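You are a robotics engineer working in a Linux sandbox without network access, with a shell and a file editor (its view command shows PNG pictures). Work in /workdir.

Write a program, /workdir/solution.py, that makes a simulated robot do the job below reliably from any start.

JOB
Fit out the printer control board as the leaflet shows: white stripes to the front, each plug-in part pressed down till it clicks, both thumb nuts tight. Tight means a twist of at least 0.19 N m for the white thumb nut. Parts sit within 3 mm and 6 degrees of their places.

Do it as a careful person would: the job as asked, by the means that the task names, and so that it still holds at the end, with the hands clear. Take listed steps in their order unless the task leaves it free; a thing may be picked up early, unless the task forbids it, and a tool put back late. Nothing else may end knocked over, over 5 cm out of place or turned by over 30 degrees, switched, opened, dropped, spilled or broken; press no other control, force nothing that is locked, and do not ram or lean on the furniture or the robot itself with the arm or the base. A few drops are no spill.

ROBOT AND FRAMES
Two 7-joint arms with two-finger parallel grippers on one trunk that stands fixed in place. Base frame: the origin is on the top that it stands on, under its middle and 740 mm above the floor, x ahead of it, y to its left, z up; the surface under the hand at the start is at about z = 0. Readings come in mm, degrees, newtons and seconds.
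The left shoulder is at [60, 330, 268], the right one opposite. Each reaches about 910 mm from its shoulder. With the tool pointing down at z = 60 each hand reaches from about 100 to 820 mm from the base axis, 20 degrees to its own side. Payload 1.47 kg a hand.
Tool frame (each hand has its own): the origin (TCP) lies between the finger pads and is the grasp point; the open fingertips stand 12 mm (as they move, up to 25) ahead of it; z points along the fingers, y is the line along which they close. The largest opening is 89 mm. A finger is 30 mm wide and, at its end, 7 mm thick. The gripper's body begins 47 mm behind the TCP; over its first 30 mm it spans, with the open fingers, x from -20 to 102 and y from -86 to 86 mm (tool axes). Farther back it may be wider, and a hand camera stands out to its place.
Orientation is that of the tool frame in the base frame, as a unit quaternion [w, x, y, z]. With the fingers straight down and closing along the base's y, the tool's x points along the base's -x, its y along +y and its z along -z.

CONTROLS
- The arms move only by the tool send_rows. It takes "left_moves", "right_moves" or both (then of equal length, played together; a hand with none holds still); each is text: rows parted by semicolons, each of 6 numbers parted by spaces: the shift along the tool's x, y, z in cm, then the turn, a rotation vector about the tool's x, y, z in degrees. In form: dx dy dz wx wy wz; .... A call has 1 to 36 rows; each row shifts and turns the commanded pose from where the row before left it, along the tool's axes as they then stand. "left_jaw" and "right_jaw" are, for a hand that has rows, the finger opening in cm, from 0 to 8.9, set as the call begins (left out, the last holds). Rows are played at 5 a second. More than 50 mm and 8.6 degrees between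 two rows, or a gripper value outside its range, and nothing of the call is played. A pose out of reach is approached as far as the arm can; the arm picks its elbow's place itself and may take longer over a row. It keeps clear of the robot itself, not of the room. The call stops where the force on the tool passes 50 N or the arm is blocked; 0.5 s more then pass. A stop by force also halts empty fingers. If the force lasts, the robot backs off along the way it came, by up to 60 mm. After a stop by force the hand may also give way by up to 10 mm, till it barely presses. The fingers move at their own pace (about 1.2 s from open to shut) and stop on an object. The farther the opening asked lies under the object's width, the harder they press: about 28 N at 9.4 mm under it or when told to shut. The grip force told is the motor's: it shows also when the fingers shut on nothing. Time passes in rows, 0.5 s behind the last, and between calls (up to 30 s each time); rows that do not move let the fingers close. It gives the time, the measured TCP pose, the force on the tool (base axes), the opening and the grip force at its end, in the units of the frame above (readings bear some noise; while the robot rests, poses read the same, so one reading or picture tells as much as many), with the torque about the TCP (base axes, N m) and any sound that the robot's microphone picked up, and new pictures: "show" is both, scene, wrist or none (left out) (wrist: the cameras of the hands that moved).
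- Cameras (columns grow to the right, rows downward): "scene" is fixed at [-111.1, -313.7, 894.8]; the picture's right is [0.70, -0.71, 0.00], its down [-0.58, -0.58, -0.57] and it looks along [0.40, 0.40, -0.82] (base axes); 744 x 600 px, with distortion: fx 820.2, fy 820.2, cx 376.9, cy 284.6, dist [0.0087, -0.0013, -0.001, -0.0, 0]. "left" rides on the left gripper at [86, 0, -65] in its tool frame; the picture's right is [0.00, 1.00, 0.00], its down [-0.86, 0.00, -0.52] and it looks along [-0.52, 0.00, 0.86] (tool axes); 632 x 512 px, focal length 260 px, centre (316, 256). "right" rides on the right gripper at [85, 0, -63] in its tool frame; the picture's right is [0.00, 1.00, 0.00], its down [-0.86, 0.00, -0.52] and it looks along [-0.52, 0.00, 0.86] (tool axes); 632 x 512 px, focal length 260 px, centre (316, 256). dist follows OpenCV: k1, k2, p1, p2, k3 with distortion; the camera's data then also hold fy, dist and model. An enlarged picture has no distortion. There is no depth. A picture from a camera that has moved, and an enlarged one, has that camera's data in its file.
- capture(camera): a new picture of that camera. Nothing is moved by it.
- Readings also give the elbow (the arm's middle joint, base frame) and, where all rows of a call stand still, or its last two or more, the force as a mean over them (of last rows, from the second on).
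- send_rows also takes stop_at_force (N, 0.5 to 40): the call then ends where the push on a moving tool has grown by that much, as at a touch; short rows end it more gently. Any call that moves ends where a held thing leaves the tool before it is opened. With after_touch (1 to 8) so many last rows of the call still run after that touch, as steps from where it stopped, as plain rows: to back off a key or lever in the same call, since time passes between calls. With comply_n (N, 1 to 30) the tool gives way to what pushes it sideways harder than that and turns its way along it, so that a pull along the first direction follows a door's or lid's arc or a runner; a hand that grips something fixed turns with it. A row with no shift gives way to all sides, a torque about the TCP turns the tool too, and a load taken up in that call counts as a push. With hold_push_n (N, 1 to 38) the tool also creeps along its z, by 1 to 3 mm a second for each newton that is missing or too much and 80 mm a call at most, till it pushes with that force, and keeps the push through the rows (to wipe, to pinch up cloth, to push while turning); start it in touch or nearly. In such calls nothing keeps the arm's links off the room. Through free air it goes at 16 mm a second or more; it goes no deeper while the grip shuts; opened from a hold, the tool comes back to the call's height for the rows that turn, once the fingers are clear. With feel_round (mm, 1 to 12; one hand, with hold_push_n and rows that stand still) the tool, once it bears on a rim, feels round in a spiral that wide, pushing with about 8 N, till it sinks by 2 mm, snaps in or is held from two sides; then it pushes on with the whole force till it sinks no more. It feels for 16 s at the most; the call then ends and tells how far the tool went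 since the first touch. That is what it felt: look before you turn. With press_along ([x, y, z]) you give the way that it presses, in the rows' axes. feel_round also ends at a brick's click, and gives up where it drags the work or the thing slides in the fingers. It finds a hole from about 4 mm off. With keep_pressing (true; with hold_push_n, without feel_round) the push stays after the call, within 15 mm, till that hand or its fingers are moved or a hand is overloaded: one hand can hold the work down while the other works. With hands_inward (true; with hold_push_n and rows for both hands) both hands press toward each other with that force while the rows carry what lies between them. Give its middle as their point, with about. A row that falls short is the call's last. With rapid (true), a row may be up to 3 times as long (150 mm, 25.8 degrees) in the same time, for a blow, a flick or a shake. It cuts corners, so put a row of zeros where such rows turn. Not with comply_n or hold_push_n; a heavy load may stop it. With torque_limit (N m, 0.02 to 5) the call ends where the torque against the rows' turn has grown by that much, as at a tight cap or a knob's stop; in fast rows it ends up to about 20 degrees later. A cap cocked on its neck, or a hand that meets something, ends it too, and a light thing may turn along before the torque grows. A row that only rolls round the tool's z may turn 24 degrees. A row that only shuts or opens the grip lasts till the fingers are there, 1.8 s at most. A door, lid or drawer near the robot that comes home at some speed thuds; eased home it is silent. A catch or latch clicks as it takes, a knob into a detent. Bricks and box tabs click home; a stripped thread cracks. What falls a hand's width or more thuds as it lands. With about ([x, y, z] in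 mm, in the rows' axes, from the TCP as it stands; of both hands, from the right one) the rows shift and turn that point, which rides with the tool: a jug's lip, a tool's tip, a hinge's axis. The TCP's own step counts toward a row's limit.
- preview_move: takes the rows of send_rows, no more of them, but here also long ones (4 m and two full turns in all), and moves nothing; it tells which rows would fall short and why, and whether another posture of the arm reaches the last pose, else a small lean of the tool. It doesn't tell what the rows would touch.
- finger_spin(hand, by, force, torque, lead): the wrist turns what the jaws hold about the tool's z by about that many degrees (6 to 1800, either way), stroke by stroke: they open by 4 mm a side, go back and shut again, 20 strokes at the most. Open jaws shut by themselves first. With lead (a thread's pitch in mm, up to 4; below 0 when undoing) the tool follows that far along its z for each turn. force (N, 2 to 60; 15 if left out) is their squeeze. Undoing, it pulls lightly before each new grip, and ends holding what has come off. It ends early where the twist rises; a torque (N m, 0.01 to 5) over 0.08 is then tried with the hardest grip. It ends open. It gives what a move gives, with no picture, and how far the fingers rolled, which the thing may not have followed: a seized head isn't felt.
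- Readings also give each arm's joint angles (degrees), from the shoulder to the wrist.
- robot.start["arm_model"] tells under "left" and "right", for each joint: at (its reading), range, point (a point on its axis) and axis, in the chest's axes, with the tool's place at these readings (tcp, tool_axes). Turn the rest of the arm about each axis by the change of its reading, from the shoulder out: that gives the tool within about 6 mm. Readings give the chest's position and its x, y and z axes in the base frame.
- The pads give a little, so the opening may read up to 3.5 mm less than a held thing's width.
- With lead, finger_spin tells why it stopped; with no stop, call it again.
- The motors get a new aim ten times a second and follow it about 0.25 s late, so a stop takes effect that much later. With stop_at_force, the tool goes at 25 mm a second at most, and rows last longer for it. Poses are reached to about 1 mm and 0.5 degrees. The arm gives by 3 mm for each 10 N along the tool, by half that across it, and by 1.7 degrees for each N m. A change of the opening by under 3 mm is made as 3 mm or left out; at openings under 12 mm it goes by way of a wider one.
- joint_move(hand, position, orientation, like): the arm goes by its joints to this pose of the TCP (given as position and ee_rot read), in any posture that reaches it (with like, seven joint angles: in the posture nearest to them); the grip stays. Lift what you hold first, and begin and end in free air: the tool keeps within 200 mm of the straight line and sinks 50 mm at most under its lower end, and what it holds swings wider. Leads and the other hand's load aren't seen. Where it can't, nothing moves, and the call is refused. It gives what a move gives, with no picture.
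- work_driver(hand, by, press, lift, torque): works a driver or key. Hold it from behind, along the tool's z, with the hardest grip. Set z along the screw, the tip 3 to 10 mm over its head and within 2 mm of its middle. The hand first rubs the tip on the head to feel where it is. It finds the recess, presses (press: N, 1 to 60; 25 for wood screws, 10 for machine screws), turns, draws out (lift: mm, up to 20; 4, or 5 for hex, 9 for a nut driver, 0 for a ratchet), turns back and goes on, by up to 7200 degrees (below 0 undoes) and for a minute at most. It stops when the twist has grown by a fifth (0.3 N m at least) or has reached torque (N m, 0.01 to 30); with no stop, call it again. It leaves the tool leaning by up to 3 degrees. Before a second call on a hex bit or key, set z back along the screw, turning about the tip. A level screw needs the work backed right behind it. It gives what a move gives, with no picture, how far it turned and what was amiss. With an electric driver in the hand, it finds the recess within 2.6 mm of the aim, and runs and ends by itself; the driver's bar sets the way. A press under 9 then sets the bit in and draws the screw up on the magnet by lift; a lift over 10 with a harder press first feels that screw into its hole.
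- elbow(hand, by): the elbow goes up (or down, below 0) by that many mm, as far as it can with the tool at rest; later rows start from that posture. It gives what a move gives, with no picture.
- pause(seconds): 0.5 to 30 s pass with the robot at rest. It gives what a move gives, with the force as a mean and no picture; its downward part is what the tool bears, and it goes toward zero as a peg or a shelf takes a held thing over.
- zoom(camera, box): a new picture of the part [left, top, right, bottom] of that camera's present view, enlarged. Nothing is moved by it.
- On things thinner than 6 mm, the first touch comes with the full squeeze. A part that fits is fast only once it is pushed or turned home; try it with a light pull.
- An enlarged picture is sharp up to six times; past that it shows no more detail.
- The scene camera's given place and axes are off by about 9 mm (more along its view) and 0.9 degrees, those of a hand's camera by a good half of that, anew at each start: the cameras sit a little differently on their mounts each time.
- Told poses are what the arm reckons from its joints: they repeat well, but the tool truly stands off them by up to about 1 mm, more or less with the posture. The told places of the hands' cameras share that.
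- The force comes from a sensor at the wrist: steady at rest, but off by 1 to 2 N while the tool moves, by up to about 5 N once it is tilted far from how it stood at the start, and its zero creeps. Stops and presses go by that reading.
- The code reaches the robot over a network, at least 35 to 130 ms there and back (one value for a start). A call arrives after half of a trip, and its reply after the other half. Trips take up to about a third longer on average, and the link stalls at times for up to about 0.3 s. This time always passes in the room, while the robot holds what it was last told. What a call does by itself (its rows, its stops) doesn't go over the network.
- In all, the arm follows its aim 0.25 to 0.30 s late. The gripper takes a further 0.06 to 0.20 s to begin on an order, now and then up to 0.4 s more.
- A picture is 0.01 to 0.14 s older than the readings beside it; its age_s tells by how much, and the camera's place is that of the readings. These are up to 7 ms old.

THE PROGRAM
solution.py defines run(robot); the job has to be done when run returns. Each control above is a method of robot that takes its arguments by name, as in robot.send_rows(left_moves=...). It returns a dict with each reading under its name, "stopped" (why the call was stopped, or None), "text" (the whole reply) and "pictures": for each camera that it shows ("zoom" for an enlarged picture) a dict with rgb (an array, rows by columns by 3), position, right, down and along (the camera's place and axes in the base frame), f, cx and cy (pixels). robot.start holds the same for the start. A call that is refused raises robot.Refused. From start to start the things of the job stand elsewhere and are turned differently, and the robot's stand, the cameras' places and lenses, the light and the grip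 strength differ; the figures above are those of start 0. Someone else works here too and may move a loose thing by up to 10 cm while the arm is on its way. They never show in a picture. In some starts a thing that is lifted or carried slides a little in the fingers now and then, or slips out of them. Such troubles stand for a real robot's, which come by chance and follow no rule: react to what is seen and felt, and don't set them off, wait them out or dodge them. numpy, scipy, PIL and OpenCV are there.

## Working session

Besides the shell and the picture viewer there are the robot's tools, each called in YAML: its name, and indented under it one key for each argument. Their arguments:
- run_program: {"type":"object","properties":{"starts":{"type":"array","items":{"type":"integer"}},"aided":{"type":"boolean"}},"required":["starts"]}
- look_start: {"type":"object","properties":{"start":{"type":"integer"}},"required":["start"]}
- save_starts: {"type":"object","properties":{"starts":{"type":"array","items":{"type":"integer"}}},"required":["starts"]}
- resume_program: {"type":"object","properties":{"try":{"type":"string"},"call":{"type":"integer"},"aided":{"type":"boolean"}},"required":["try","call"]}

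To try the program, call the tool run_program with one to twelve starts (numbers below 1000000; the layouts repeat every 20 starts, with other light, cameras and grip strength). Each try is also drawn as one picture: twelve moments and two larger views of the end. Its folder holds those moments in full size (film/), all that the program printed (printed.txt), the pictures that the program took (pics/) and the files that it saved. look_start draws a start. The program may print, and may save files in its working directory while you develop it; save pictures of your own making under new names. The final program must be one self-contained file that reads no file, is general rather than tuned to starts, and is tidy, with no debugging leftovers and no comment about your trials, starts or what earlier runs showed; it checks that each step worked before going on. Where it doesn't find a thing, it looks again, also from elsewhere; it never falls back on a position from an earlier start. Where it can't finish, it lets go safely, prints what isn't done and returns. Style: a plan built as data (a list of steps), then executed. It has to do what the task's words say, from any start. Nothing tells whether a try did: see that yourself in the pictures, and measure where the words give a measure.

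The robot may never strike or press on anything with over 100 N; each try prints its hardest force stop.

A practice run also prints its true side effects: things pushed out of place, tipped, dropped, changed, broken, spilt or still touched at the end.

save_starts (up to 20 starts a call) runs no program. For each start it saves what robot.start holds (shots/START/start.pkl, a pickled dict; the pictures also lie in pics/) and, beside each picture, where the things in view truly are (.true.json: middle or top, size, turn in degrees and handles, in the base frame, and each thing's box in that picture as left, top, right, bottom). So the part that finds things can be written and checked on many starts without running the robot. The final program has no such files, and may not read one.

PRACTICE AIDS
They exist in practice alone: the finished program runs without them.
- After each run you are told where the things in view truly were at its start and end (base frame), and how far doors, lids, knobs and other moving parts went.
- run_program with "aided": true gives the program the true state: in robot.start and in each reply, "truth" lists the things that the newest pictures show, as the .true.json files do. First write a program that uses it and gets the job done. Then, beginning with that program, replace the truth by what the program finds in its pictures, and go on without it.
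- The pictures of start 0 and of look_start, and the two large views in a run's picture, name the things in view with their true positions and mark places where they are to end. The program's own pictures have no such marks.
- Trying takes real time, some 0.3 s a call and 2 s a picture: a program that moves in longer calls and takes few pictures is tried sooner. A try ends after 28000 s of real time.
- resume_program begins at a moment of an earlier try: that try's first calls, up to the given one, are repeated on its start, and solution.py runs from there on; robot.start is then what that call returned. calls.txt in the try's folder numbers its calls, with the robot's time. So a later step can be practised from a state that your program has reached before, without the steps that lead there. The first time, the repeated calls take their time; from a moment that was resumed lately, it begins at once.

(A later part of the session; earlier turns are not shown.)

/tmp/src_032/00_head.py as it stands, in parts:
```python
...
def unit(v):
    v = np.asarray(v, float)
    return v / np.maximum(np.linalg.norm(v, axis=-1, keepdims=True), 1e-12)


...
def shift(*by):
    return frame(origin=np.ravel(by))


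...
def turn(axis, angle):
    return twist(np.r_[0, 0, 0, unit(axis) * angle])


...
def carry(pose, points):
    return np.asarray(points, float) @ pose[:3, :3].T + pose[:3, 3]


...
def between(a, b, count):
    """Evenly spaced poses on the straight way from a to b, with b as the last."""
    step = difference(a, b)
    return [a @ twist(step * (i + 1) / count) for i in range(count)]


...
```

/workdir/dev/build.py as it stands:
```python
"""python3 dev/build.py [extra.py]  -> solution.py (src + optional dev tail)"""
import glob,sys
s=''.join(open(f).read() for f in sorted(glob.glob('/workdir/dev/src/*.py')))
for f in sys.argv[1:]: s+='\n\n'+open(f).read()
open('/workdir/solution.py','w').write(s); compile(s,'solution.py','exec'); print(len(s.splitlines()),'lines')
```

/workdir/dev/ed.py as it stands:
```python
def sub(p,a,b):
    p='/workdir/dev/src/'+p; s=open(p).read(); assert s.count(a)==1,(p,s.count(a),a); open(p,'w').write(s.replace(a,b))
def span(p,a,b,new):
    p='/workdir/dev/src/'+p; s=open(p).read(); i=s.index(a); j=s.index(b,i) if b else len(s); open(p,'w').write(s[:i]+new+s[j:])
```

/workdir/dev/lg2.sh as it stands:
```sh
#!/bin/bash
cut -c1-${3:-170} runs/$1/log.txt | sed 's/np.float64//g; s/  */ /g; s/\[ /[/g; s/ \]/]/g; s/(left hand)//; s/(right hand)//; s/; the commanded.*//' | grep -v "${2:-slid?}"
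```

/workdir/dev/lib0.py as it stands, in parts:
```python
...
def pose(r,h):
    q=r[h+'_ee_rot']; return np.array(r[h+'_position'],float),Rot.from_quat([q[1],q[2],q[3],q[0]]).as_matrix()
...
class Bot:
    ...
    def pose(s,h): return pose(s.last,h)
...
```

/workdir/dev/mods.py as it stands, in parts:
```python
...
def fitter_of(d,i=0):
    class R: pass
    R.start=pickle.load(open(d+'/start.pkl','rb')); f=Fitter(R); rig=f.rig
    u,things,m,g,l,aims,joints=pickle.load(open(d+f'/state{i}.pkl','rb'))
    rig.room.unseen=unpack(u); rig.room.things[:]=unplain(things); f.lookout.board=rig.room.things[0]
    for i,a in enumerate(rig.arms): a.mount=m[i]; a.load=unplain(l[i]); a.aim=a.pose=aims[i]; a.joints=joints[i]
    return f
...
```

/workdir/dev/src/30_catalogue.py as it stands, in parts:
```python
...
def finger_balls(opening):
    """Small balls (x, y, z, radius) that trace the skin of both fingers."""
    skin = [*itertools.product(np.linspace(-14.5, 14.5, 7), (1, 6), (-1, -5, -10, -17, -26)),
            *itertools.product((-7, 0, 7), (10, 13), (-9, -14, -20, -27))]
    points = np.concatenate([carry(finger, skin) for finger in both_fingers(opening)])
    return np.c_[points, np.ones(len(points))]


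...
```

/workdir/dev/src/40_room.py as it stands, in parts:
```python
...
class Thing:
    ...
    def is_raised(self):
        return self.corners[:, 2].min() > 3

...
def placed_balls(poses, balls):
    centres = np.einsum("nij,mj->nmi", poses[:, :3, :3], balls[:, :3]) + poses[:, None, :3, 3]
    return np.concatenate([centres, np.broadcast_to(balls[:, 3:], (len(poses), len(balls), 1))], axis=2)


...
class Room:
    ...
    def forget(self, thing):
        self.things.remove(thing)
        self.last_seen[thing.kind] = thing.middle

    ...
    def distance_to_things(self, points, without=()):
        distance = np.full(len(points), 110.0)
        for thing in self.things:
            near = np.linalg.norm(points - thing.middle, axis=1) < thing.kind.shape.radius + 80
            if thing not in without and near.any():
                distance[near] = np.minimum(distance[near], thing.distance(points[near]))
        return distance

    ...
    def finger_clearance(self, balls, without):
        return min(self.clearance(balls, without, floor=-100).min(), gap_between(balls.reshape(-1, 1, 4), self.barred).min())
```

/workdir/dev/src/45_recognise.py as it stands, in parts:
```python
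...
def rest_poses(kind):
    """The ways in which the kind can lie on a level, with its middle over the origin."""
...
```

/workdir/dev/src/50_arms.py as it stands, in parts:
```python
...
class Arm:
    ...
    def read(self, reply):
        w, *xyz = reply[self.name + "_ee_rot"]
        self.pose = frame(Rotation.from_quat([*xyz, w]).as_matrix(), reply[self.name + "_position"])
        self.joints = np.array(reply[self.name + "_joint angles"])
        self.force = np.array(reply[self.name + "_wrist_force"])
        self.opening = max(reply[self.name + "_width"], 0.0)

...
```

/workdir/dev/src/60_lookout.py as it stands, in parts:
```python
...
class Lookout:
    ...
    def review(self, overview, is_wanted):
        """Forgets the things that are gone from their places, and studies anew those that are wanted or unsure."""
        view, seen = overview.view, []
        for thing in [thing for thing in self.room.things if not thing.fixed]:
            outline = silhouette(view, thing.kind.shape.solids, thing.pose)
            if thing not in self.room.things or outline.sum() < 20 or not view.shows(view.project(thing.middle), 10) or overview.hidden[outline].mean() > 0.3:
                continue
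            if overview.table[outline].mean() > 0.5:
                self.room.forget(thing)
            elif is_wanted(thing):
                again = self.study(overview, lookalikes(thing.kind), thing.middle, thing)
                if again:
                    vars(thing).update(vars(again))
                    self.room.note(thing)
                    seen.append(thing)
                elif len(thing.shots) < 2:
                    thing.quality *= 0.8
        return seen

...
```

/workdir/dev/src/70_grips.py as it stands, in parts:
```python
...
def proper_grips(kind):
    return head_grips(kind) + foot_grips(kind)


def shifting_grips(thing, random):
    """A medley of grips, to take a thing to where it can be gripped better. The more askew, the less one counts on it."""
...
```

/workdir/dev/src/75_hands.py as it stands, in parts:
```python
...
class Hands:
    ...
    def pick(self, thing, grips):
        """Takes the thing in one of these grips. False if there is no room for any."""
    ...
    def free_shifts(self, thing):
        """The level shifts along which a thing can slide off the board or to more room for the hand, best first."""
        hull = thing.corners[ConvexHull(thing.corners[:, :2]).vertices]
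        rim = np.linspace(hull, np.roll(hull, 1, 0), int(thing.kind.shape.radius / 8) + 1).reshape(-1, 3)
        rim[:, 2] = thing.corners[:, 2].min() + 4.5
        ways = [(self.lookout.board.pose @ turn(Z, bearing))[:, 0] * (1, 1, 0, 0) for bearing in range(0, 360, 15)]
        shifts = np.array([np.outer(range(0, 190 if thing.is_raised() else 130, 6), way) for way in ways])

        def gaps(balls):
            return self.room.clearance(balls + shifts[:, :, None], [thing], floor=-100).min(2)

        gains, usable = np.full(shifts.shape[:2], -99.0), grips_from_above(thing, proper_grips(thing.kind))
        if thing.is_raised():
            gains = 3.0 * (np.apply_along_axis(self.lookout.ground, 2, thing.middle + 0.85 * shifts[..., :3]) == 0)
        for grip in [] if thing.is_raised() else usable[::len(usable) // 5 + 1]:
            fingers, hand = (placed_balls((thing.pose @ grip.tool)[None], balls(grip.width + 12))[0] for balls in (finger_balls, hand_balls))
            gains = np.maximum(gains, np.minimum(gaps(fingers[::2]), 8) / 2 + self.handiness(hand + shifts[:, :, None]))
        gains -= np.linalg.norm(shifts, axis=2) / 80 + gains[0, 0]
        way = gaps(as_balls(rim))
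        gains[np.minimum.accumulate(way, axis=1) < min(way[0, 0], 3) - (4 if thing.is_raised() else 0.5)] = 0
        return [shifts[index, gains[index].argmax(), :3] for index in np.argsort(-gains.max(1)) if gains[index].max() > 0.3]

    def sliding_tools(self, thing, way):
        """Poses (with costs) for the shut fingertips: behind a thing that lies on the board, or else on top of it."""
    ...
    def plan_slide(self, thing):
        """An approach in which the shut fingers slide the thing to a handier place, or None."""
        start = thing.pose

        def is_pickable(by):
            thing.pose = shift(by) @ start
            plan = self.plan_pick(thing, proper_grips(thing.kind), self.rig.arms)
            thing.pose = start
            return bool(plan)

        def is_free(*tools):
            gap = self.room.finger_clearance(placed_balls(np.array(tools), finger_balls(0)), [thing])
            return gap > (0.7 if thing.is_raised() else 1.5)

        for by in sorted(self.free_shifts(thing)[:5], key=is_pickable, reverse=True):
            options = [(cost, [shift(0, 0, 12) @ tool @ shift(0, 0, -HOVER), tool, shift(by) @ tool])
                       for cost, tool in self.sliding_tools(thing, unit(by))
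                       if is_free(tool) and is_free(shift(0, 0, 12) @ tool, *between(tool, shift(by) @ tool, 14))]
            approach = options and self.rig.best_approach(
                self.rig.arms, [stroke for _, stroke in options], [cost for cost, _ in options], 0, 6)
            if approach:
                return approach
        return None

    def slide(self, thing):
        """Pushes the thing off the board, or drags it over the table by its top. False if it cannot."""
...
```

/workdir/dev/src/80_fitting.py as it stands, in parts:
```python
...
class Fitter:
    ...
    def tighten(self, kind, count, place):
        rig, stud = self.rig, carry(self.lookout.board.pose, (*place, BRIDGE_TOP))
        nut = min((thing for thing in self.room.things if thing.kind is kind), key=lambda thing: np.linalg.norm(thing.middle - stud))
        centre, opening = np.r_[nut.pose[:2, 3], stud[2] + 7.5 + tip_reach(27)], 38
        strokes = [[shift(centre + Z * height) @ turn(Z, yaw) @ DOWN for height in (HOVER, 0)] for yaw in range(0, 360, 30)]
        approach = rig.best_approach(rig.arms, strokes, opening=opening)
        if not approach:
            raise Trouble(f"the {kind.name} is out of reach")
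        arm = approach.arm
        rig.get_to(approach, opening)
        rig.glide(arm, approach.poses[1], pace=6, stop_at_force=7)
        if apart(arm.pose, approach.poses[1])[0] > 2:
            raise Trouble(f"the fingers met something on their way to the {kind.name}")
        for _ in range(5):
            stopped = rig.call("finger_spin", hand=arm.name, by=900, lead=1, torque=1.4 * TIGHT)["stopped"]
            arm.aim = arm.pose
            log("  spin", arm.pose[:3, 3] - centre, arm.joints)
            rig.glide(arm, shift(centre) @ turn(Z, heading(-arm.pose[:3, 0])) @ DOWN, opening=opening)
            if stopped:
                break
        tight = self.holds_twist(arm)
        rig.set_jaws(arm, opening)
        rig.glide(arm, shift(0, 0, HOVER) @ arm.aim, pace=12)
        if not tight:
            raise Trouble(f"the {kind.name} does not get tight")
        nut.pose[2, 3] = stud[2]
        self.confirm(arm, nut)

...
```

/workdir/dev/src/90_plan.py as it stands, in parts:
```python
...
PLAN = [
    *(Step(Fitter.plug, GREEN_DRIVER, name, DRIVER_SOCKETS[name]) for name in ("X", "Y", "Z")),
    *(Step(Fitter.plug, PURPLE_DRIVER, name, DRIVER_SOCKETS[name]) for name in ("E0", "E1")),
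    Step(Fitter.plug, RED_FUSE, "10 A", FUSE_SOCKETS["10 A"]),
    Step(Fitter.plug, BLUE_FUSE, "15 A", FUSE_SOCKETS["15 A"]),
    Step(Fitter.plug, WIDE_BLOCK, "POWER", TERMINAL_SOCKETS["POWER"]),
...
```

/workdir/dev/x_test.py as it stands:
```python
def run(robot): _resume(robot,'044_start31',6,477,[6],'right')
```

```bash
cd /workdir; python3 - <<'E'
import sys; sys.path.insert(0,'dev')
from ed import *
sub('75_hands.py','(4 if thing.is_raised() else 0.5)','(2.5 if thing.is_raised() else 0.5)')
E
cat > dev/t22.py <<'E'
import sys; sys.path.insert(0,'/workdir/dev')
from mods import *
import mods; mods.log=lambda *a:None
class Stop(Exception): pass
rng=np.random.default_rng(int(sys.argv[1]))
for run,step in (('runs/044_start28',6),('runs/044_start29',4),('runs/044_start30',7),('runs/044_start32',8),('runs/044_start28',9),('runs/044_start29',5),('runs/044_start30',2)):
    f=fitter_of(run,step); rig=f.rig; r=f.room; B=f.lookout.board.pose; kind=PLAN[step].kind
    def stop(*a,**k): raise Stop
    rig.get_to=stop; base=[x for x in r.things if x.kind is not kind or x.fixed]; out=[]
    for n in range(8):
        r.things=list(base)
        while True:
            rest=rest_poses(kind)[rng.integers(len(rest_poses(kind)))]; x,y=rng.uniform((-92,-48),(92,48)); 
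            t=Thing(kind,B@shift(x,y,12.4 if abs(x)<86 else 10.4)@turn(Z,rng.uniform(0,360))@rest)
            pts=np.concatenate([np.linspace(a,b,5) for a,b in zip(kind.shape.start,kind.shape.end)]+[kind.shape.corners]); pts=carry(t.pose,pts); pts=pts[pts[:,2]>15]
            if r.distance_to_things(pts).min()>0.1: break
        r.things.append(t); res='NONE'
        for name,fn in (('proper',lambda:f.hands.pick(t,proper_grips(kind))),('shift',lambda:f.hands.pick(t,shifting_grips(t,rig.random))),('slide',lambda:f.hands.slide(t))):
            try: fn()
            except Stop: res=name; break
        out.append(f'({x:.0f},{y:.0f}){res}')
    print(kind.name,*out,flush=True)
E
(python3 dev/t22.py 1 > /tmp/t22.txt 2>&1 &) ; python3 dev/build.py dev/x_debug.py dev/x_test.py
```

```text
2305 lines
```

resume_program:
  try: "044_start31"
  call: 477

```text
start 31: the program ran to its end; ended at 1110 s after 208 calls; force stops 0; side effects: none; picture: runs/047_start31/film.png
truly, at the start (base frame, mm): orange fan bridge middle [425.0, 30.0, 8.0], turned -90.0 degrees; green motor driver middle [373.0, 187.0, 7.0], turned 55.0 degrees; green motor driver middle [177.0, -50.0, 7.0], turned 155.0 degrees; green motor driver middle [328.0, 264.0, 7.0], turned 36.0 degrees; purple motor driver middle [124.0, 98.0, 7.0], turned 77.0 degrees; purple motor driver middle [440.0, -109.0, 7.0], turned 62.0 degrees; blue radio module middle [302.0, 190.0, 7.0], turned -110.0 degrees; red fuse middle [171.0, -127.0, 3.0], turned 37.0 degrees; blue fuse middle [228.0, -14.0, 3.0], turned -172.0 degrees; wide terminal block middle [164.0, -240.0, 6.0], turned -20.0 degrees; narrow terminal block middle [218.0, -296.0, 6.0], turned 124.0 degrees; white thumb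 nut middle [348.0, -131.0, 8.0], turned 77.0 degrees; white thumb nut middle [420.0, -191.0, 8.0], turned 130.0 degrees; leaflet middle [580.0, 48.0, 133.0], turned -89.0 degrees; teal filament spool middle [315.0, 385.0, 84.0], turned 0.0 degrees; white plug holder middle [240.0, -170.0, 5.0], turned -90.0 degrees
truly, at the end (base frame, mm): orange fan bridge middle [425.0, 30.0, 8.0], turned -90.0 degrees; green motor driver middle [325.0, 30.0, 27.0], turned -90.0 degrees; green motor driver middle [325.0, 86.0, 27.0], turned -90.0 degrees; green motor driver middle [325.0, 58.0, 27.0], turned -90.0 degrees; purple motor driver middle [325.0, -26.0, 27.0], turned -90.0 degrees; purple motor driver middle [325.0, 2.0, 27.0], turned -90.0 degrees; blue radio module middle [396.0, 224.0, 7.0], turned -135.0 degrees; red fuse middle [278.0, 94.0, 24.0], turned 90.0 degrees; blue fuse middle [278.0, 64.0, 25.0], turned -90.0 degrees; wide terminal block middle [164.0, -240.0, 6.0], turned -20.0 degrees; narrow terminal block middle [218.0, -296.0, 6.0], turned 124.0 degrees; white thumb nut middle [348.0, -131.0, 8.0], turned 77.0 degrees; white thumb nut middle [420.0, -191.0, 8.0], turned 130.0 degrees; teal filament spool middle [315.0, 385.0, 84.0], turned 0.0 degrees; black thumb nut middle [240.0, -488.0, 64.0], turned -90.0 degrees; small white gear middle [281.0, -550.0, 67.0], turned 0.0 degrees
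ok
```

```bash
cd /workdir; dev/lg2.sh 047_start31 "slid?\|plug holder\|load" 150 | head -70; cat /tmp/t22.txt
```

```text
[477 0s] ===== 6 blue fuse cpu 1 real 1
[480 680s] POSTURE [41.3 -1.9 11.9 118.3 21.3 68. -105.9] [51.72 -1.8 1.53 118.39 21.01 67.82 -105.63]
[482 680s] rec 001 1 [302. 189.] -> radio module [302. 190.2 7.2] up[-0. 0. 1.] q0.76
[484 680s] rec 003 1 [301. 70.] -> blue fuse [302.2 71. 14.3] up[-0. 1. -0.] q0.87
[488 688s] rec 004 2 [302. 71.] -> blue fuse [301.6 70.7 14.3] up[0. 1. -0.] q0.79
[493 700s] rec 005 3 [302. 71.] -> blue fuse [301.8 71.2 14.3] up[0. 1. -0.] q0.74
[493 700s] slide right [301.77 71.24 14.31] [0.03 72. 0.] [0.26 -0. -0.97] [0. 1. 0.] False
[498 728s] on it [-0.33 0.38 0.28] [0.1 -0.3 0.1]
[499 732s] slid [0.37 72.08 0.28] [0.3 -0.1 -0.1]
[505 740s] rec 006 1 [303. 137.] -> blue fuse [307. 136.4 2.6] up[-0. 1. 0.] q0.63
[509 744s] rec 007 2 [302. 190.] -> radio module [301.8 189.9 7.2] up[-0. 0. 1.] q0.76
[511 744s] rec 009 1 [303. 137.] -> blue fuse [307.3 135.9 2.6] up[0. 1. -0.] q0.92
[516 752s] rec 010 3 [302. 190.] -> radio module [302.4 190.4 7.2] up[-0. 0. 1.] q0.76
[517 752s] rec 011 1 [300. 137.] -> blue fuse [301.4 135.6 2.6] up[-0. 1. 0.] q0.76
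[522 762s] rec 012 3 [302. 190.] -> radio module [302.6 189.9 7.2] up[-0. -0. 1.] q0.78
[523 762s] rec 013 1 [302. 139.] -> blue fuse [303.6 140. 4.3] up[0.01 0.98 -0.18] q0.84
[528 772s] rec 014 3 [303. 190.] -> radio module [302.4 189.2 7.2] up[-0. -0. 1.] q0.81
[529 772s] rec 015 2 [304. 140.] -> blue fuse [306. 136.8 10.7] up[0.28 0.96 -0.03] q0.93
[534 783s] rec 016 3 [302. 189.] -> radio module [301.8 189.3 7.2] up[-0. -0. 1.] q0.83
[535 783s] rec 017 3 [306. 137.] -> blue fuse [305.6 136.7 12.4] up[0.29 0.96 -0.03] q0.89
[540 801s] rec 018 3 [306. 137.] -> blue fuse [305.9 137.2 11.3] up[0.28 0.96 -0.03] q0.92
[540 801s] pick right [3.58 26.47 11.62 58.38 -84.26 73.45] [22. 4.1] 6
[543 810s] closed 0.0 [0.4 -0.3 0.5] [-0.37 0.5 0.44 -0.09 0.17 -0.23]
[544 812s] TROUBLE the fingers did not get a proper hold of the blue fuse
[551 820s] rec 019 3 [302. 189.] -> radio module [302.5 189.6 7.2] up[0. -0. 1.] q0.79
[552 820s] rec 020 3 [306. 137.] -> blue fuse [305.7 137. 11.3] up[0.28 0.96 -0.03] q0.52
[552 820s] rec 021 1 [306. 137.] -> blue fuse [310.7 147.9 2.6] up[-0. 1. 0.] q0.39
[553 820s] rec 022 1 [311. 156.] -> blue fuse [315.3 155.2 5.8] up[0.31 0.94 0.14] q0.52
[558 835s] rec 023 3 [303. 190.] -> radio module [302.5 190.1 7.2] up[-0. -0. 1.] q0.80
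[559 835s] rec 024 3 [306. 137.] -> blue fuse [304.7 137. 13.] up[0.25 0.97 0.] q0.30
[559 835s] rec 025 1 [306. 137.] -> blue fuse [307.8 136.8 9.5] up[-0. -0. -1.] q0.03
[560 835s] rec 026 2 [315. 155.] -> blue fuse [315.2 155.6 6.4] up[0.4 0.91 0.05] q0.80
[564 846s] rec 027 3 [306. 137.] -> blue fuse [306.4 136.6 10.6] up[0.27 0.96 -0.04] q0.31
[564 846s] rec 028 1 [306. 137.] -> blue fuse [311.5 142.4 2.6] up[0. 1. 0.] q0.00
[565 846s] rec 029 3 [303. 190.] -> radio module [302.8 190.4 7.2] up[-0. -0. 1.] q0.76
[566 846s] rec 030 3 [315. 156.] -> blue fuse [315.5 155.9 6.4] up[0.41 0.91 0.05] q0.82
[571 862s] rec 031 3 [306. 137.] -> blue fuse [305.7 136.6 11.1] up[0.27 0.96 -0.03] q0.27
[571 862s] rec 032 1 [306. 137.] -> blue fuse [305.7 134.9 11.3] up[-0.13 0.99 0.01] q0.00
[572 862s] rec 033 3 [303. 190.] -> radio module [302.8 190.1 7.2] up[0. 0. 1.] q0.78
[573 862s] rec 034 3 [316. 156.] -> blue fuse [315.5 155.8 6.4] up[0.41 0.91 0.06] q0.81
[578 876s] rec 035 3 [306. 137.] -> blue fuse [306.4 136.5 10.5] up[0.27 0.96 -0.04] q0.28
[578 876s] rec 036 1 [306. 137.] -> blue fuse [305.8 136.6 11.4] up[0.26 0.97 0.04] q0.00
[579 876s] rec 037 3 [303. 190.] -> radio module [301.7 190.1 7.2] up[0. -0. 1.] q0.72
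[580 876s] rec 038 3 [315. 156.] -> blue fuse [314.2 155.6 6.4] up[0.4 0.92 0.07] q0.84
[580 876s] TROUBLE there is no room for the fingers at the blue fuse
[585 898s] rec 039 3 [306. 137.] -> blue fuse [306.2 136.5 10.7] up[0.27 0.96 -0.03] q0.31
[585 898s] rec 040 1 [306. 137.] -> blue fuse [306.7 147.9 9.5] up[-1. -0. -0.] q0.00
[586 898s] rec 041 3 [302. 190.] -> radio module [301.7 189.5 7.2] up[-0. 0. 1.] q0.73
[587 898s] rec 042 3 [314. 156.] -> blue fuse [314.1 155. 6.3] up[0.39 0.92 0.08] q0.81
[592 912s] rec 043 3 [306. 137.] -> blue fuse [306.5 138.3 9.9] up[0.27 0.96 -0.04] q0.32
[592 912s] rec 044 1 [306. 137.] -> blue fuse [310.3 149.8 9.5] up[-1. 0. 0.] q0.00
[593 912s] rec 045 3 [302. 189.] -> radio module [302. 190.4 7.2] up[0. -0. 1.] q0.76
[594 912s] rec 046 3 [314. 155.] -> blue fuse [314.8 156. 6.3] up[0.39 0.92 0.08] q0.84
[600 954s] rec 047 3 [306. 137.] -> blue fuse [306.2 136.4 11.6] up[0.27 0.96 -0.03] q0.26
[600 954s] rec 048 1 [306. 137.] -> radio module [322.5 137.9 10.6] up[0.77 -0. -0.64] q0.14
[601 954s] rec 049 3 [302. 190.] -> radio module [301.7 189.6 7.2] up[-0. 0. 1.] q0.82
[601 954s] pick right [0. -8.19 30.22 119.22 -119.22 15.79] [22.9 57.2] 6
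[604 968s] closed 22.7 [0.3 -0.5 1.2] [-0.18 0.3 0.18 -0.07 -0. 0.]
[606 970s] twins [(0.85, 516), (0.38, 304)]
[606 970s] put down right [395. 225. 0.3]
[609 977s] reply send_rows stopped in row 10 : the force on the tool changed by as much as was asked
[615 984s] rec 052 3 [306. 137.] -> blue fuse [305.5 136.8 11.] up[0.27 0.96 -0.03] q0.31
[615 984s] rec 053 1 [306. 137.] -> blue fuse [306.5 148.2 9.5] up[-1. -0. -0.] q0.00
[616 984s] rec 054 3 [315. 156.] -> blue fuse [314.3 155.4 6.2] up[0.4 0.92 0.03] q0.83
[621 993s] rec 055 3 [306. 137.] -> blue fuse [306.4 138.1 10.2] up[0.27 0.96 -0.04] q0.28
[621 993s] rec 056 1 [306. 137.] -> blue fuse [309.9 150.4 9.5] up[-1. 0. -0.] q0.03
[622 993s] rec 057 3 [314. 155.] -> blue fuse [314.6 155.7 6.2] up[0.39 0.92 0.03] q0.87
[626 1006s] rec 058 3 [306. 137.] -> blue fuse [306.4 136.7 10.4] up[0.27 0.96 -0.04] q0.25
[626 1006s] rec 059 1 [306. 137.] -> radio module [313.7 147.1 7.2] up[0. -0. 1.] q0.02
[627 1006s] rec 060 3 [315. 156.] -> blue fuse [314.7 156.1 6.3] up[0.39 0.92 0.05] q0.82
blue fuse (83,-34)proper (-35,-7)proper (9,-45)NONE (86,2)shift (-85,3)shift (66,36)NONE (-42,-47)shift (-3,38)shift
purple driver (16,-46)proper (-19,-47)shift (-23,-8)shift (-35,-10)proper (92,-23)shift (85,4)shift (-88,-37)shift (-88,-40)proper
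wide terminal block (-15,-40)proper (-88,-42)shift (82,-14)proper (-80,-32)proper (14,45)shift (-82,-11)shift (-91,-13)proper (26,-44)shift
```

```bash
cd /workdir; python3 - <<'E'
import sys; sys.path.insert(0,'dev')
from ed import *
sub('75_hands.py','''        for by in sorted(self.free_shifts(thing)[:5], key=is_pickable, reverse=True):
''','''        shifts = self.free_shifts(thing)
        for by in shifts if thing.is_raised() else sorted(shifts[:5], key=is_pickable, reverse=True):
''')
sub('60_lookout.py','''                elif len(thing.shots) < 2:
''','''                elif thing.is_raised():
                    self.room.forget(thing)
                elif len(thing.shots) < 2:
''')
E
sleep 100; cat /tmp/t22.txt | tail -n +4; pkill -f t22.py; (timeout 560 python3 dev/t22.py 1 > /tmp/t22.txt 2>&1 &); timeout 450 python3 dev/t22.py 2
```

```text
Traceback (most recent call last):
  File "/workdir/dev/t22.py", line 16, in <module>
    if r.distance_to_things(pts).min()>0.1: break
       ~~~~~~~~~~~~~~~~~~~~~~~~~~~~~^^
ValueError: zero-size array to reduction operation minimum which has no identity
```

```bash
cd /workdir; cat /tmp/t22.txt; ps aux --sort=-%cpu | head -4 | cut -c1-150; grep -n "OMP\|THREADS" ~/.bashrc dev/*.sh | head; env | grep -i thread
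```

```text
USER       PID %CPU %MEM    VSZ   RSS TTY      STAT START   TIME COMMAND
root        51  0.5  0.0      0     0 ?        S    Dec26   3:36 [kswapd0]
```

```bash
cd /workdir; pkill -f t22.py; python3 - <<'E'
import sys; sys.path.insert(0,'dev')
from ed import *
span('75_hands.py','        def is_free(*tools)','        shifts = self.free_shifts','''        def is_free(tool, by):
            poses = (shift(step) @ tool for step in [*np.linspace(by, 0, int(np.linalg.norm(by) // 10) + 2), Z * 12])
            return all(self.room.finger_clearance(placed_balls(pose[None], balls), [thing]) > margin for pose in poses)

''')
sub('75_hands.py','''        start = thing.pose

        def is_pickable''','''        start, balls, margin = thing.pose, finger_balls(0), 0.7 if thing.is_raised() else 1.5

        def is_pickable''')
sub('75_hands.py','''                       for cost, tool in self.sliding_tools(thing, unit(by))
                       if is_free(tool) and is_free(shift(0, 0, 12) @ tool, *between(tool, shift(by) @ tool, 14))]''','''                       for cost, tool in self.sliding_tools(thing, unit(by)) if is_free(tool, by)]''')
sub('75_hands.py','np.linspace(by, 0, int(','np.linspace(0 * by, by, int(')
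s=open('dev/t22.py').read()
s=s.replace("pts=pts[pts[:,2]>15]","pts=pts[pts[:,2]>13.5]").replace("out.append(f'({x:.0f},{y:.0f}){res}')","print(kind.name,f'({x:.0f},{y:.0f}){res}',round(time.time()-t0),flush=True)").replace("r.things.append(t);","t0=time.time(); r.things.append(t);").replace("    print(kind.name,*out,flush=True)\n","").replace("range(8)","range(5)")
s=s.replace("if r.distance_to_things(pts).min()>0.1","if len(pts) and r.distance_to_things(pts).min()>0.1")
open('dev/t22.py','w').write(s)
E
(timeout 280 python3 dev/t22.py 1 > /tmp/t22.txt 2>&1 &); timeout 280 python3 dev/t22.py 2 | tr '\n' ';'; echo; cat /tmp/t22.txt | tr '\n' ';'
```

```text
blue fuse (-37,30)NONE 63;blue fuse (-64,-6)slide 12;blue fuse (25,45)proper 1;blue fuse (72,26)NONE 75;blue fuse (78,-3)proper 2;purple driver (37,-4)proper 2;purple driver (-37,-47)proper 0;purple driver (-72,-42)proper 0;purple driver (-53,-6)proper 3;purple driver (-81,-28)proper 1;wide terminal block (-21,-5)shift 94;
blue fuse (83,-34)proper 2;blue fuse (-35,-7)proper 2;blue fuse (9,-45)slide 23;blue fuse (86,2)shift 44;blue fuse (-85,3)shift 58;purple driver (-42,-47)proper 2;purple driver (16,-46)proper 0;purple driver (-19,-47)shift 36;purple driver (-35,-10)proper 2;purple driver (92,-23)shift 38;wide terminal block (-9,44)proper 7;
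```

```bash
cd /workdir; pkill -f t22.py; python3 dev/build.py dev/x_debug.py; awk 'length>120' dev/src/*.py | wc -l; awk 'length>130' dev/src/*.py | wc -l; python3 -m black --version; python3 -m pyflakes --version; python3 -m ruff --version
```

```text
2304 lines
59
9
python3.13: No module named black
python3.13: No module named pyflakes
python3.13: No module named ruff
```

run_program:
  starts: [34,35,36,37,38,39]

```text
start 34: the program ran to its end; ended at 1927 s after 1010 calls; force stops 0; side effects: none; picture: runs/048_start34/film.png
truly, at the start (base frame, mm): orange fan bridge middle [445.0, 212.0, 8.0], turned 92.0 degrees; green motor driver middle [502.0, 273.0, 7.0], turned 39.0 degrees; green motor driver middle [285.0, 184.0, 7.0], turned 88.0 degrees; green motor driver middle [449.0, -49.0, 7.0], turned -157.0 degrees; purple motor driver middle [228.0, 20.0, 7.0], turned 136.0 degrees; purple motor driver middle [245.0, 359.0, 7.0], turned -55.0 degrees; blue radio module middle [368.0, 266.0, 7.0], turned -53.0 degrees; red fuse middle [231.0, -186.0, 3.0], turned 38.0 degrees; blue fuse middle [347.0, -209.0, 3.0], turned 44.0 degrees; wide terminal block middle [221.0, 125.0, 6.0], turned 44.0 degrees; narrow terminal block middle [386.0, -59.0, 6.0], turned 151.0 degrees; white thumb nut middle [470.0, 21.0, 8.0], turned -101.0 degrees; white thumb nut middle [406.0, -179.0, 8.0], turned -62.0 degrees; teal filament spool middle [365.0, 435.0, 84.0], turned 0.0 degrees; white plug holder middle [290.0, -120.0, 5.0], turned -90.0 degrees; grey spool chock middle [365.0, 435.0, 11.0], turned -90.0 degrees
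truly, at the end (base frame, mm): orange fan bridge middle [375.0, 80.0, 54.0], turned 90.0 degrees; green motor driver middle [375.0, 108.0, 27.0], turned -90.0 degrees; green motor driver middle [375.0, 80.0, 27.0], turned -90.0 degrees; green motor driver middle [375.0, 136.0, 27.0], turned -90.0 degrees; purple motor driver middle [375.0, 52.0, 27.0], turned -90.0 degrees; purple motor driver middle [375.0, 24.0, 27.0], turned -90.0 degrees; blue radio module middle [328.0, 20.0, 22.0], turned -91.0 degrees; red fuse middle [328.0, 144.0, 24.0], turned 90.0 degrees; blue fuse middle [328.0, 114.0, 25.0], turned 89.0 degrees; wide terminal block middle [328.0, 83.0, 25.0], turned -90.0 degrees; narrow terminal block middle [328.0, 56.0, 25.0], turned -90.0 degrees; white thumb nut middle [375.0, -10.0, 58.0], turned -8.0 degrees; white thumb nut middle [375.0, 170.0, 58.0], turned -70.0 degrees; teal filament spool middle [365.0, 435.0, 84.0], turned 0.0 degrees; black thumb nut middle [290.0, -438.0, 64.0], turned -90.0 degrees; small white gear middle [331.0, -500.0, 67.0], turned 0.0 degrees
The board is fitted out.

start 35: the program ran to its end; ended at 1754 s after 919 calls; force stops 0; side effects: none; picture: runs/048_start35/film.png
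truly, at the start (base frame, mm): orange fan bridge middle [375.0, -20.0, 8.0], turned -90.0 degrees; green motor driver middle [180.0, 75.0, 7.0], turned 70.0 degrees; green motor driver middle [7.0, 90.0, 7.0], turned 123.0 degrees; green motor driver middle [319.0, 109.0, 7.0], turned -95.0 degrees; purple motor driver middle [323.0, 179.0, 7.0], turned 104.0 degrees; purple motor driver middle [315.0, 254.0, 7.0], turned 57.0 degrees; blue radio module middle [378.0, 245.0, 7.0], turned 168.0 degrees; red fuse middle [267.0, -190.0, 3.0], turned -15.0 degrees; blue fuse middle [137.0, -135.0, 3.0], turned -3.0 degrees; wide terminal block middle [395.0, -170.0, 6.0], turned -48.0 degrees; narrow terminal block middle [262.0, -289.0, 6.0], turned -69.0 degrees; white thumb nut middle [324.0, -157.0, 8.0], turned -82.0 degrees; white thumb nut middle [313.0, -240.0, 8.0], turned -105.0 degrees; leaflet middle [534.0, -20.0, 133.0], turned -90.0 degrees; teal filament spool middle [265.0, 335.0, 84.0], turned 0.0 degrees; white plug holder middle [190.0, -220.0, 5.0], turned -90.0 degrees
truly, at the end (base frame, mm): orange fan bridge middle [275.0, -21.0, 54.0], turned -90.0 degrees; purple motor driver middle [275.0, -48.0, 27.0], turned -90.0 degrees; purple motor driver middle [275.0, -76.0, 27.0], turned -90.0 degrees; blue radio module middle [228.0, -80.0, 23.0], turned -90.0 degrees; red fuse middle [228.0, 43.0, 24.0], turned -91.0 degrees; blue fuse middle [228.0, 14.0, 24.0], turned -90.0 degrees; wide terminal block middle [228.0, -17.0, 25.0], turned -90.0 degrees; narrow terminal block middle [228.0, -44.0, 25.0], turned -90.0 degrees; white thumb nut middle [275.0, 70.0, 58.0], turned -100.0 degrees; white thumb nut middle [275.0, -110.0, 58.0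], turned -134.0 degrees; teal filament spool middle [265.0, 335.0, 84.0], turned 0.0 degrees; black thumb nut middle [190.0, -538.0, 64.0], turned -90.0 degrees; small white gear middle [231.0, -600.0, 67.0], turned 0.0 degrees; leaflet middle [484.0, -600.0, 133.0], turned -90.0 degrees; ball bearing middle [266.0, 435.0, 15.0], turned -90.0 degrees; clogged drive shaft middle [205.0, -430.0, 39.0], turned -90.0 degrees
The board is fitted out.

start 36: the program ran to its end; ended at 1484 s after 771 calls; force stops 0; side effects: none; picture: runs/048_start36/film.png
truly, at the start (base frame, mm): orange fan bridge middle [445.0, -11.0, 8.0], turned -94.0 degrees; green motor driver middle [235.0, 47.0, 7.0], turned 29.0 degrees; green motor driver middle [186.0, 184.0, 7.0], turned -113.0 degrees; green motor driver middle [495.0, 121.0, 7.0], turned 151.0 degrees; purple motor driver middle [265.0, 254.0, 7.0], turned 51.0 degrees; purple motor driver middle [240.0, 100.0, 7.0], turned 79.0 degrees; blue radio module middle [206.0, 342.0, 7.0], turned -168.0 degrees; red fuse middle [252.0, -270.0, 3.0], turned -168.0 degrees; blue fuse middle [280.0, -58.0, 3.0], turned 94.0 degrees; wide terminal block middle [177.0, -152.0, 6.0], turned 39.0 degrees; narrow terminal block middle [342.0, -195.0, 6.0], turned -109.0 degrees; white thumb nut middle [367.0, -126.0, 8.0], turned -28.0 degrees; white thumb nut middle [421.0, -208.0, 8.0], turned -86.0 degrees; teal filament spool middle [365.0, 385.0, 84.0], turned 0.0 degrees; white plug holder middle [290.0, -170.0, 5.0], turned -90.0 degrees; leaflet middle [628.0, -31.0, 133.0], turned -90.0 degrees
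truly, at the end (base frame, mm): orange fan bridge middle [375.0, 31.0, 54.0], turned -90.0 degrees; green motor driver middle [375.0, 86.0, 27.0], turned -90.0 degrees; green motor driver middle [375.0, 58.0, 27.0], turned -90.0 degrees; green motor driver middle [375.0, 30.0, 27.0], turned -90.0 degrees; purple motor driver middle [375.0, -26.0, 27.0], turned -90.0 degrees; purple motor driver middle [375.0, 2.0, 27.0], turned -90.0 degrees; blue radio module middle [328.0, -30.0, 24.0], turned -90.0 degrees; red fuse middle [328.0, 93.0, 25.0], turned 90.0 degrees; blue fuse middle [328.0, 63.0, 25.0], turned 90.0 degrees; wide terminal block middle [328.0, 33.0, 25.0], turned -90.0 degrees; narrow terminal block middle [328.0, 6.0, 25.0], turned -90.0 degrees; white thumb nut middle [375.0, 120.0, 58.0], turned -41.0 degrees; white thumb nut middle [375.0, -60.0, 58.0], turned -96.0 degrees; teal filament spool middle [365.0, 385.0, 84.0], turned 0.0 degrees; black thumb nut middle [290.0, -488.0, 64.0], turned -90.0 degrees; small white gear middle [331.0, -550.0, 67.0], turned 0.0 degrees
The board is fitted out.

start 37: the program ran to its end; ended at 1478 s after 785 calls; force stops 0; side effects: none; picture: runs/048_start37/film.png
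truly, at the start (base frame, mm): orange fan bridge middle [470.0, 28.0, 8.0], turned 95.0 degrees; green motor driver middle [240.0, 2.0, 7.0], turned -89.0 degrees; green motor driver middle [231.0, 114.0, 7.0], turned -105.0 degrees; green motor driver middle [157.0, 120.0, 7.0], turned 28.0 degrees; purple motor driver middle [170.0, 37.0, 7.0], turned -44.0 degrees; purple motor driver middle [344.0, 125.0, 7.0], turned -23.0 degrees; blue radio module middle [283.0, 99.0, 7.0], turned 144.0 degrees; red fuse middle [405.0, -416.0, 3.0], turned -68.0 degrees; blue fuse middle [108.0, -193.0, 3.0], turned -69.0 degrees; wide terminal block middle [476.0, -263.0, 6.0], turned 44.0 degrees; narrow terminal block middle [274.0, -61.0, 6.0], turned -62.0 degrees; white thumb nut middle [468.0, -208.0, 8.0], turned 139.0 degrees; white thumb nut middle [399.0, -280.0, 8.0], turned -89.0 degrees; white plug holder middle [290.0, -270.0, 5.0], turned -90.0 degrees; clogged drive shaft middle [305.0, -480.0, 39.0], turned -90.0 degrees; leaflet middle [629.0, -80.0, 133.0], turned -89.0 degrees
truly, at the end (base frame, mm): orange fan bridge middle [375.0, -70.0, 54.0], turned 90.0 degrees; green motor driver middle [375.0, -14.0, 27.0], turned -90.0 degrees; green motor driver middle [375.0, -42.0, 27.0], turned -90.0 degrees; blue radio module middle [328.0, -130.0, 23.0], turned -90.0 degrees; red fuse middle [328.0, -7.0, 24.0], turned 90.0 degrees; blue fuse middle [328.0, -36.0, 24.0], turned 90.0 degrees; wide terminal block middle [328.0, -67.0, 25.0], turned -90.0 degrees; narrow terminal block middle [328.0, -94.0, 25.0], turned -90.0 degrees; white thumb nut middle [375.0, 20.0, 58.0], turned 142.0 degrees; white thumb nut middle [375.0, -160.0, 58.0], turned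 -99.0 degrees; teal filament spool middle [365.0, 285.0, 84.0], turned 0.0 degrees; black thumb nut middle [290.0, -588.0, 64.0], turned -90.0 degrees; clogged drive shaft middle [305.0, -480.0, 39.0], turned -90.0 degrees; small white gear middle [331.0, -650.0, 67.0], turned 0.0 degrees; big white gear middle [290.0, -650.0, 69.0], turned -90.0 degrees; orange shaft holder middle [305.0, -480.0, 8.0], turned -90.0 degrees
The board is fitted out.

start 38: the program ran to its end; ended at 3119 s after 1570 calls; force stops 0; side effects: none; picture: runs/048_start38/film.png
truly, at the start (base frame, mm): orange fan bridge middle [468.0, 124.0, 8.0], turned -86.0 degrees; green motor driver middle [282.0, 179.0, 7.0], turned 97.0 degrees; green motor driver middle [371.0, 308.0, 7.0], turned -25.0 degrees; green motor driver middle [212.0, 127.0, 7.0], turned 57.0 degrees; purple motor driver middle [240.0, 65.0, 7.0], turned 173.0 degrees; purple motor driver middle [440.0, 268.0, 7.0], turned 154.0 degrees; blue radio module middle [142.0, 97.0, 7.0], turned -23.0 degrees; red fuse middle [471.0, -42.0, 3.0], turned -84.0 degrees; blue fuse middle [500.0, -153.0, 3.0], turned -152.0 degrees; wide terminal block middle [367.0, -38.0, 10.0], turned 50.0 degrees; narrow terminal block middle [262.0, 128.0, 6.0], turned 26.0 degrees; white thumb nut middle [371.0, -95.0, 8.0], turned -110.0 degrees; white thumb nut middle [425.0, -159.0, 8.0], turned -81.0 degrees; white plug holder middle [290.0, -120.0, 5.0], turned -90.0 degrees; clogged drive shaft middle [305.0, -330.0, 39.0], turned -90.0 degrees; orange shaft holder middle [305.0, -330.0, 8.0], turned -90.0 degrees
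truly, at the end (base frame, mm): orange fan bridge middle [375.0, 81.0, 54.0], turned -90.0 degrees; green motor driver middle [375.0, 80.0, 27.0], turned -90.0 degrees; green motor driver middle [375.0, 136.0, 27.0], turned -89.0 degrees; green motor driver middle [375.0, 108.0, 27.0], turned -90.0 degrees; purple motor driver middle [375.0, 24.0, 27.0], turned -90.0 degrees; purple motor driver middle [375.0, 52.0, 27.0], turned -90.0 degrees; blue radio module middle [328.0, 20.0, 23.0], turned -91.0 degrees; red fuse middle [328.0, 143.0, 24.0], turned -90.0 degrees; blue fuse middle [328.0, 113.0, 25.0], turned 90.0 degrees; wide terminal block middle [328.0, 83.0, 25.0], turned -90.0 degrees; narrow terminal block middle [328.0, 56.0, 25.0], turned -90.0 degrees; white thumb nut middle [375.0, 170.0, 58.0], turned -100.0 degrees; white thumb nut middle [375.0, -10.0, 58.0], turned -98.0 degrees; teal filament spool middle [365.0, 435.0, 84.0], turned 0.0 degrees; black thumb nut middle [290.0, -438.0, 64.0], turned -90.0 degrees; small white gear middle [331.0, -500.0, 67.0], turned 0.0 degrees
The board is fitted out.

start 39: the program ran to its end; ended at 1595 s after 838 calls; force stops 0; side effects: none; picture: runs/048_start39/film.png
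truly, at the start (base frame, mm): orange fan bridge middle [481.0, 54.0, 8.0], turned -93.0 degrees; green motor driver middle [421.0, 54.0, 7.0], turned 101.0 degrees; green motor driver middle [207.0, 174.0, 7.0], turned -156.0 degrees; green motor driver middle [272.0, 124.0, 7.0], turned 29.0 degrees; purple motor driver middle [216.0, 5.0, 7.0], turned 49.0 degrees; purple motor driver middle [162.0, 17.0, 7.0], turned -55.0 degrees; blue radio module middle [438.0, 236.0, 7.0], turned 56.0 degrees; red fuse middle [269.0, 58.0, 3.0], turned -23.0 degrees; blue fuse middle [211.0, 102.0, 3.0], turned -5.0 degrees; wide terminal block middle [168.0, -284.0, 6.0], turned -12.0 degrees; narrow terminal block middle [395.0, -184.0, 6.0], turned -30.0 degrees; white thumb nut middle [467.0, -87.0, 8.0], turned -130.0 degrees; white thumb nut middle [480.0, -152.0, 8.0], turned -113.0 degrees; teal filament spool middle [365.0, 335.0, 84.0], turned 0.0 degrees; white plug holder middle [290.0, -220.0, 5.0], turned -90.0 degrees; leaflet middle [629.0, -64.0, 133.0], turned -89.0 degrees
truly, at the end (base frame, mm): orange fan bridge middle [375.0, -20.0, 54.0], turned -90.0 degrees; green motor driver middle [375.0, -20.0, 27.0], turned -90.0 degrees; green motor driver middle [375.0, 8.0, 27.0], turned -90.0 degrees; green motor driver middle [375.0, 36.0, 27.0], turned -91.0 degrees; purple motor driver middle [375.0, -76.0, 27.0], turned -90.0 degrees; purple motor driver middle [375.0, -48.0, 27.0], turned -90.0 degrees; blue radio module middle [328.0, -80.0, 22.0], turned -89.0 degrees; red fuse middle [328.0, 43.0, 24.0], turned -90.0 degrees; blue fuse middle [328.0, 15.0, 24.0], turned 90.0 degrees; wide terminal block middle [328.0, -17.0, 25.0], turned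 -90.0 degrees; narrow terminal block middle [328.0, -44.0, 25.0], turned -90.0 degrees; white thumb nut middle [375.0, 70.0, 58.0], turned -131.0 degrees; white thumb nut middle [375.0, -110.0, 58.0], turned -157.0 degrees; black thumb nut middle [290.0, -538.0, 64.0], turned -90.0 degrees; small white gear middle [331.0, -600.0, 67.0], turned 0.0 degrees; big white gear middle [290.0, -600.0, 69.0], turned -90.0 degrees
The board is fitted out.
```

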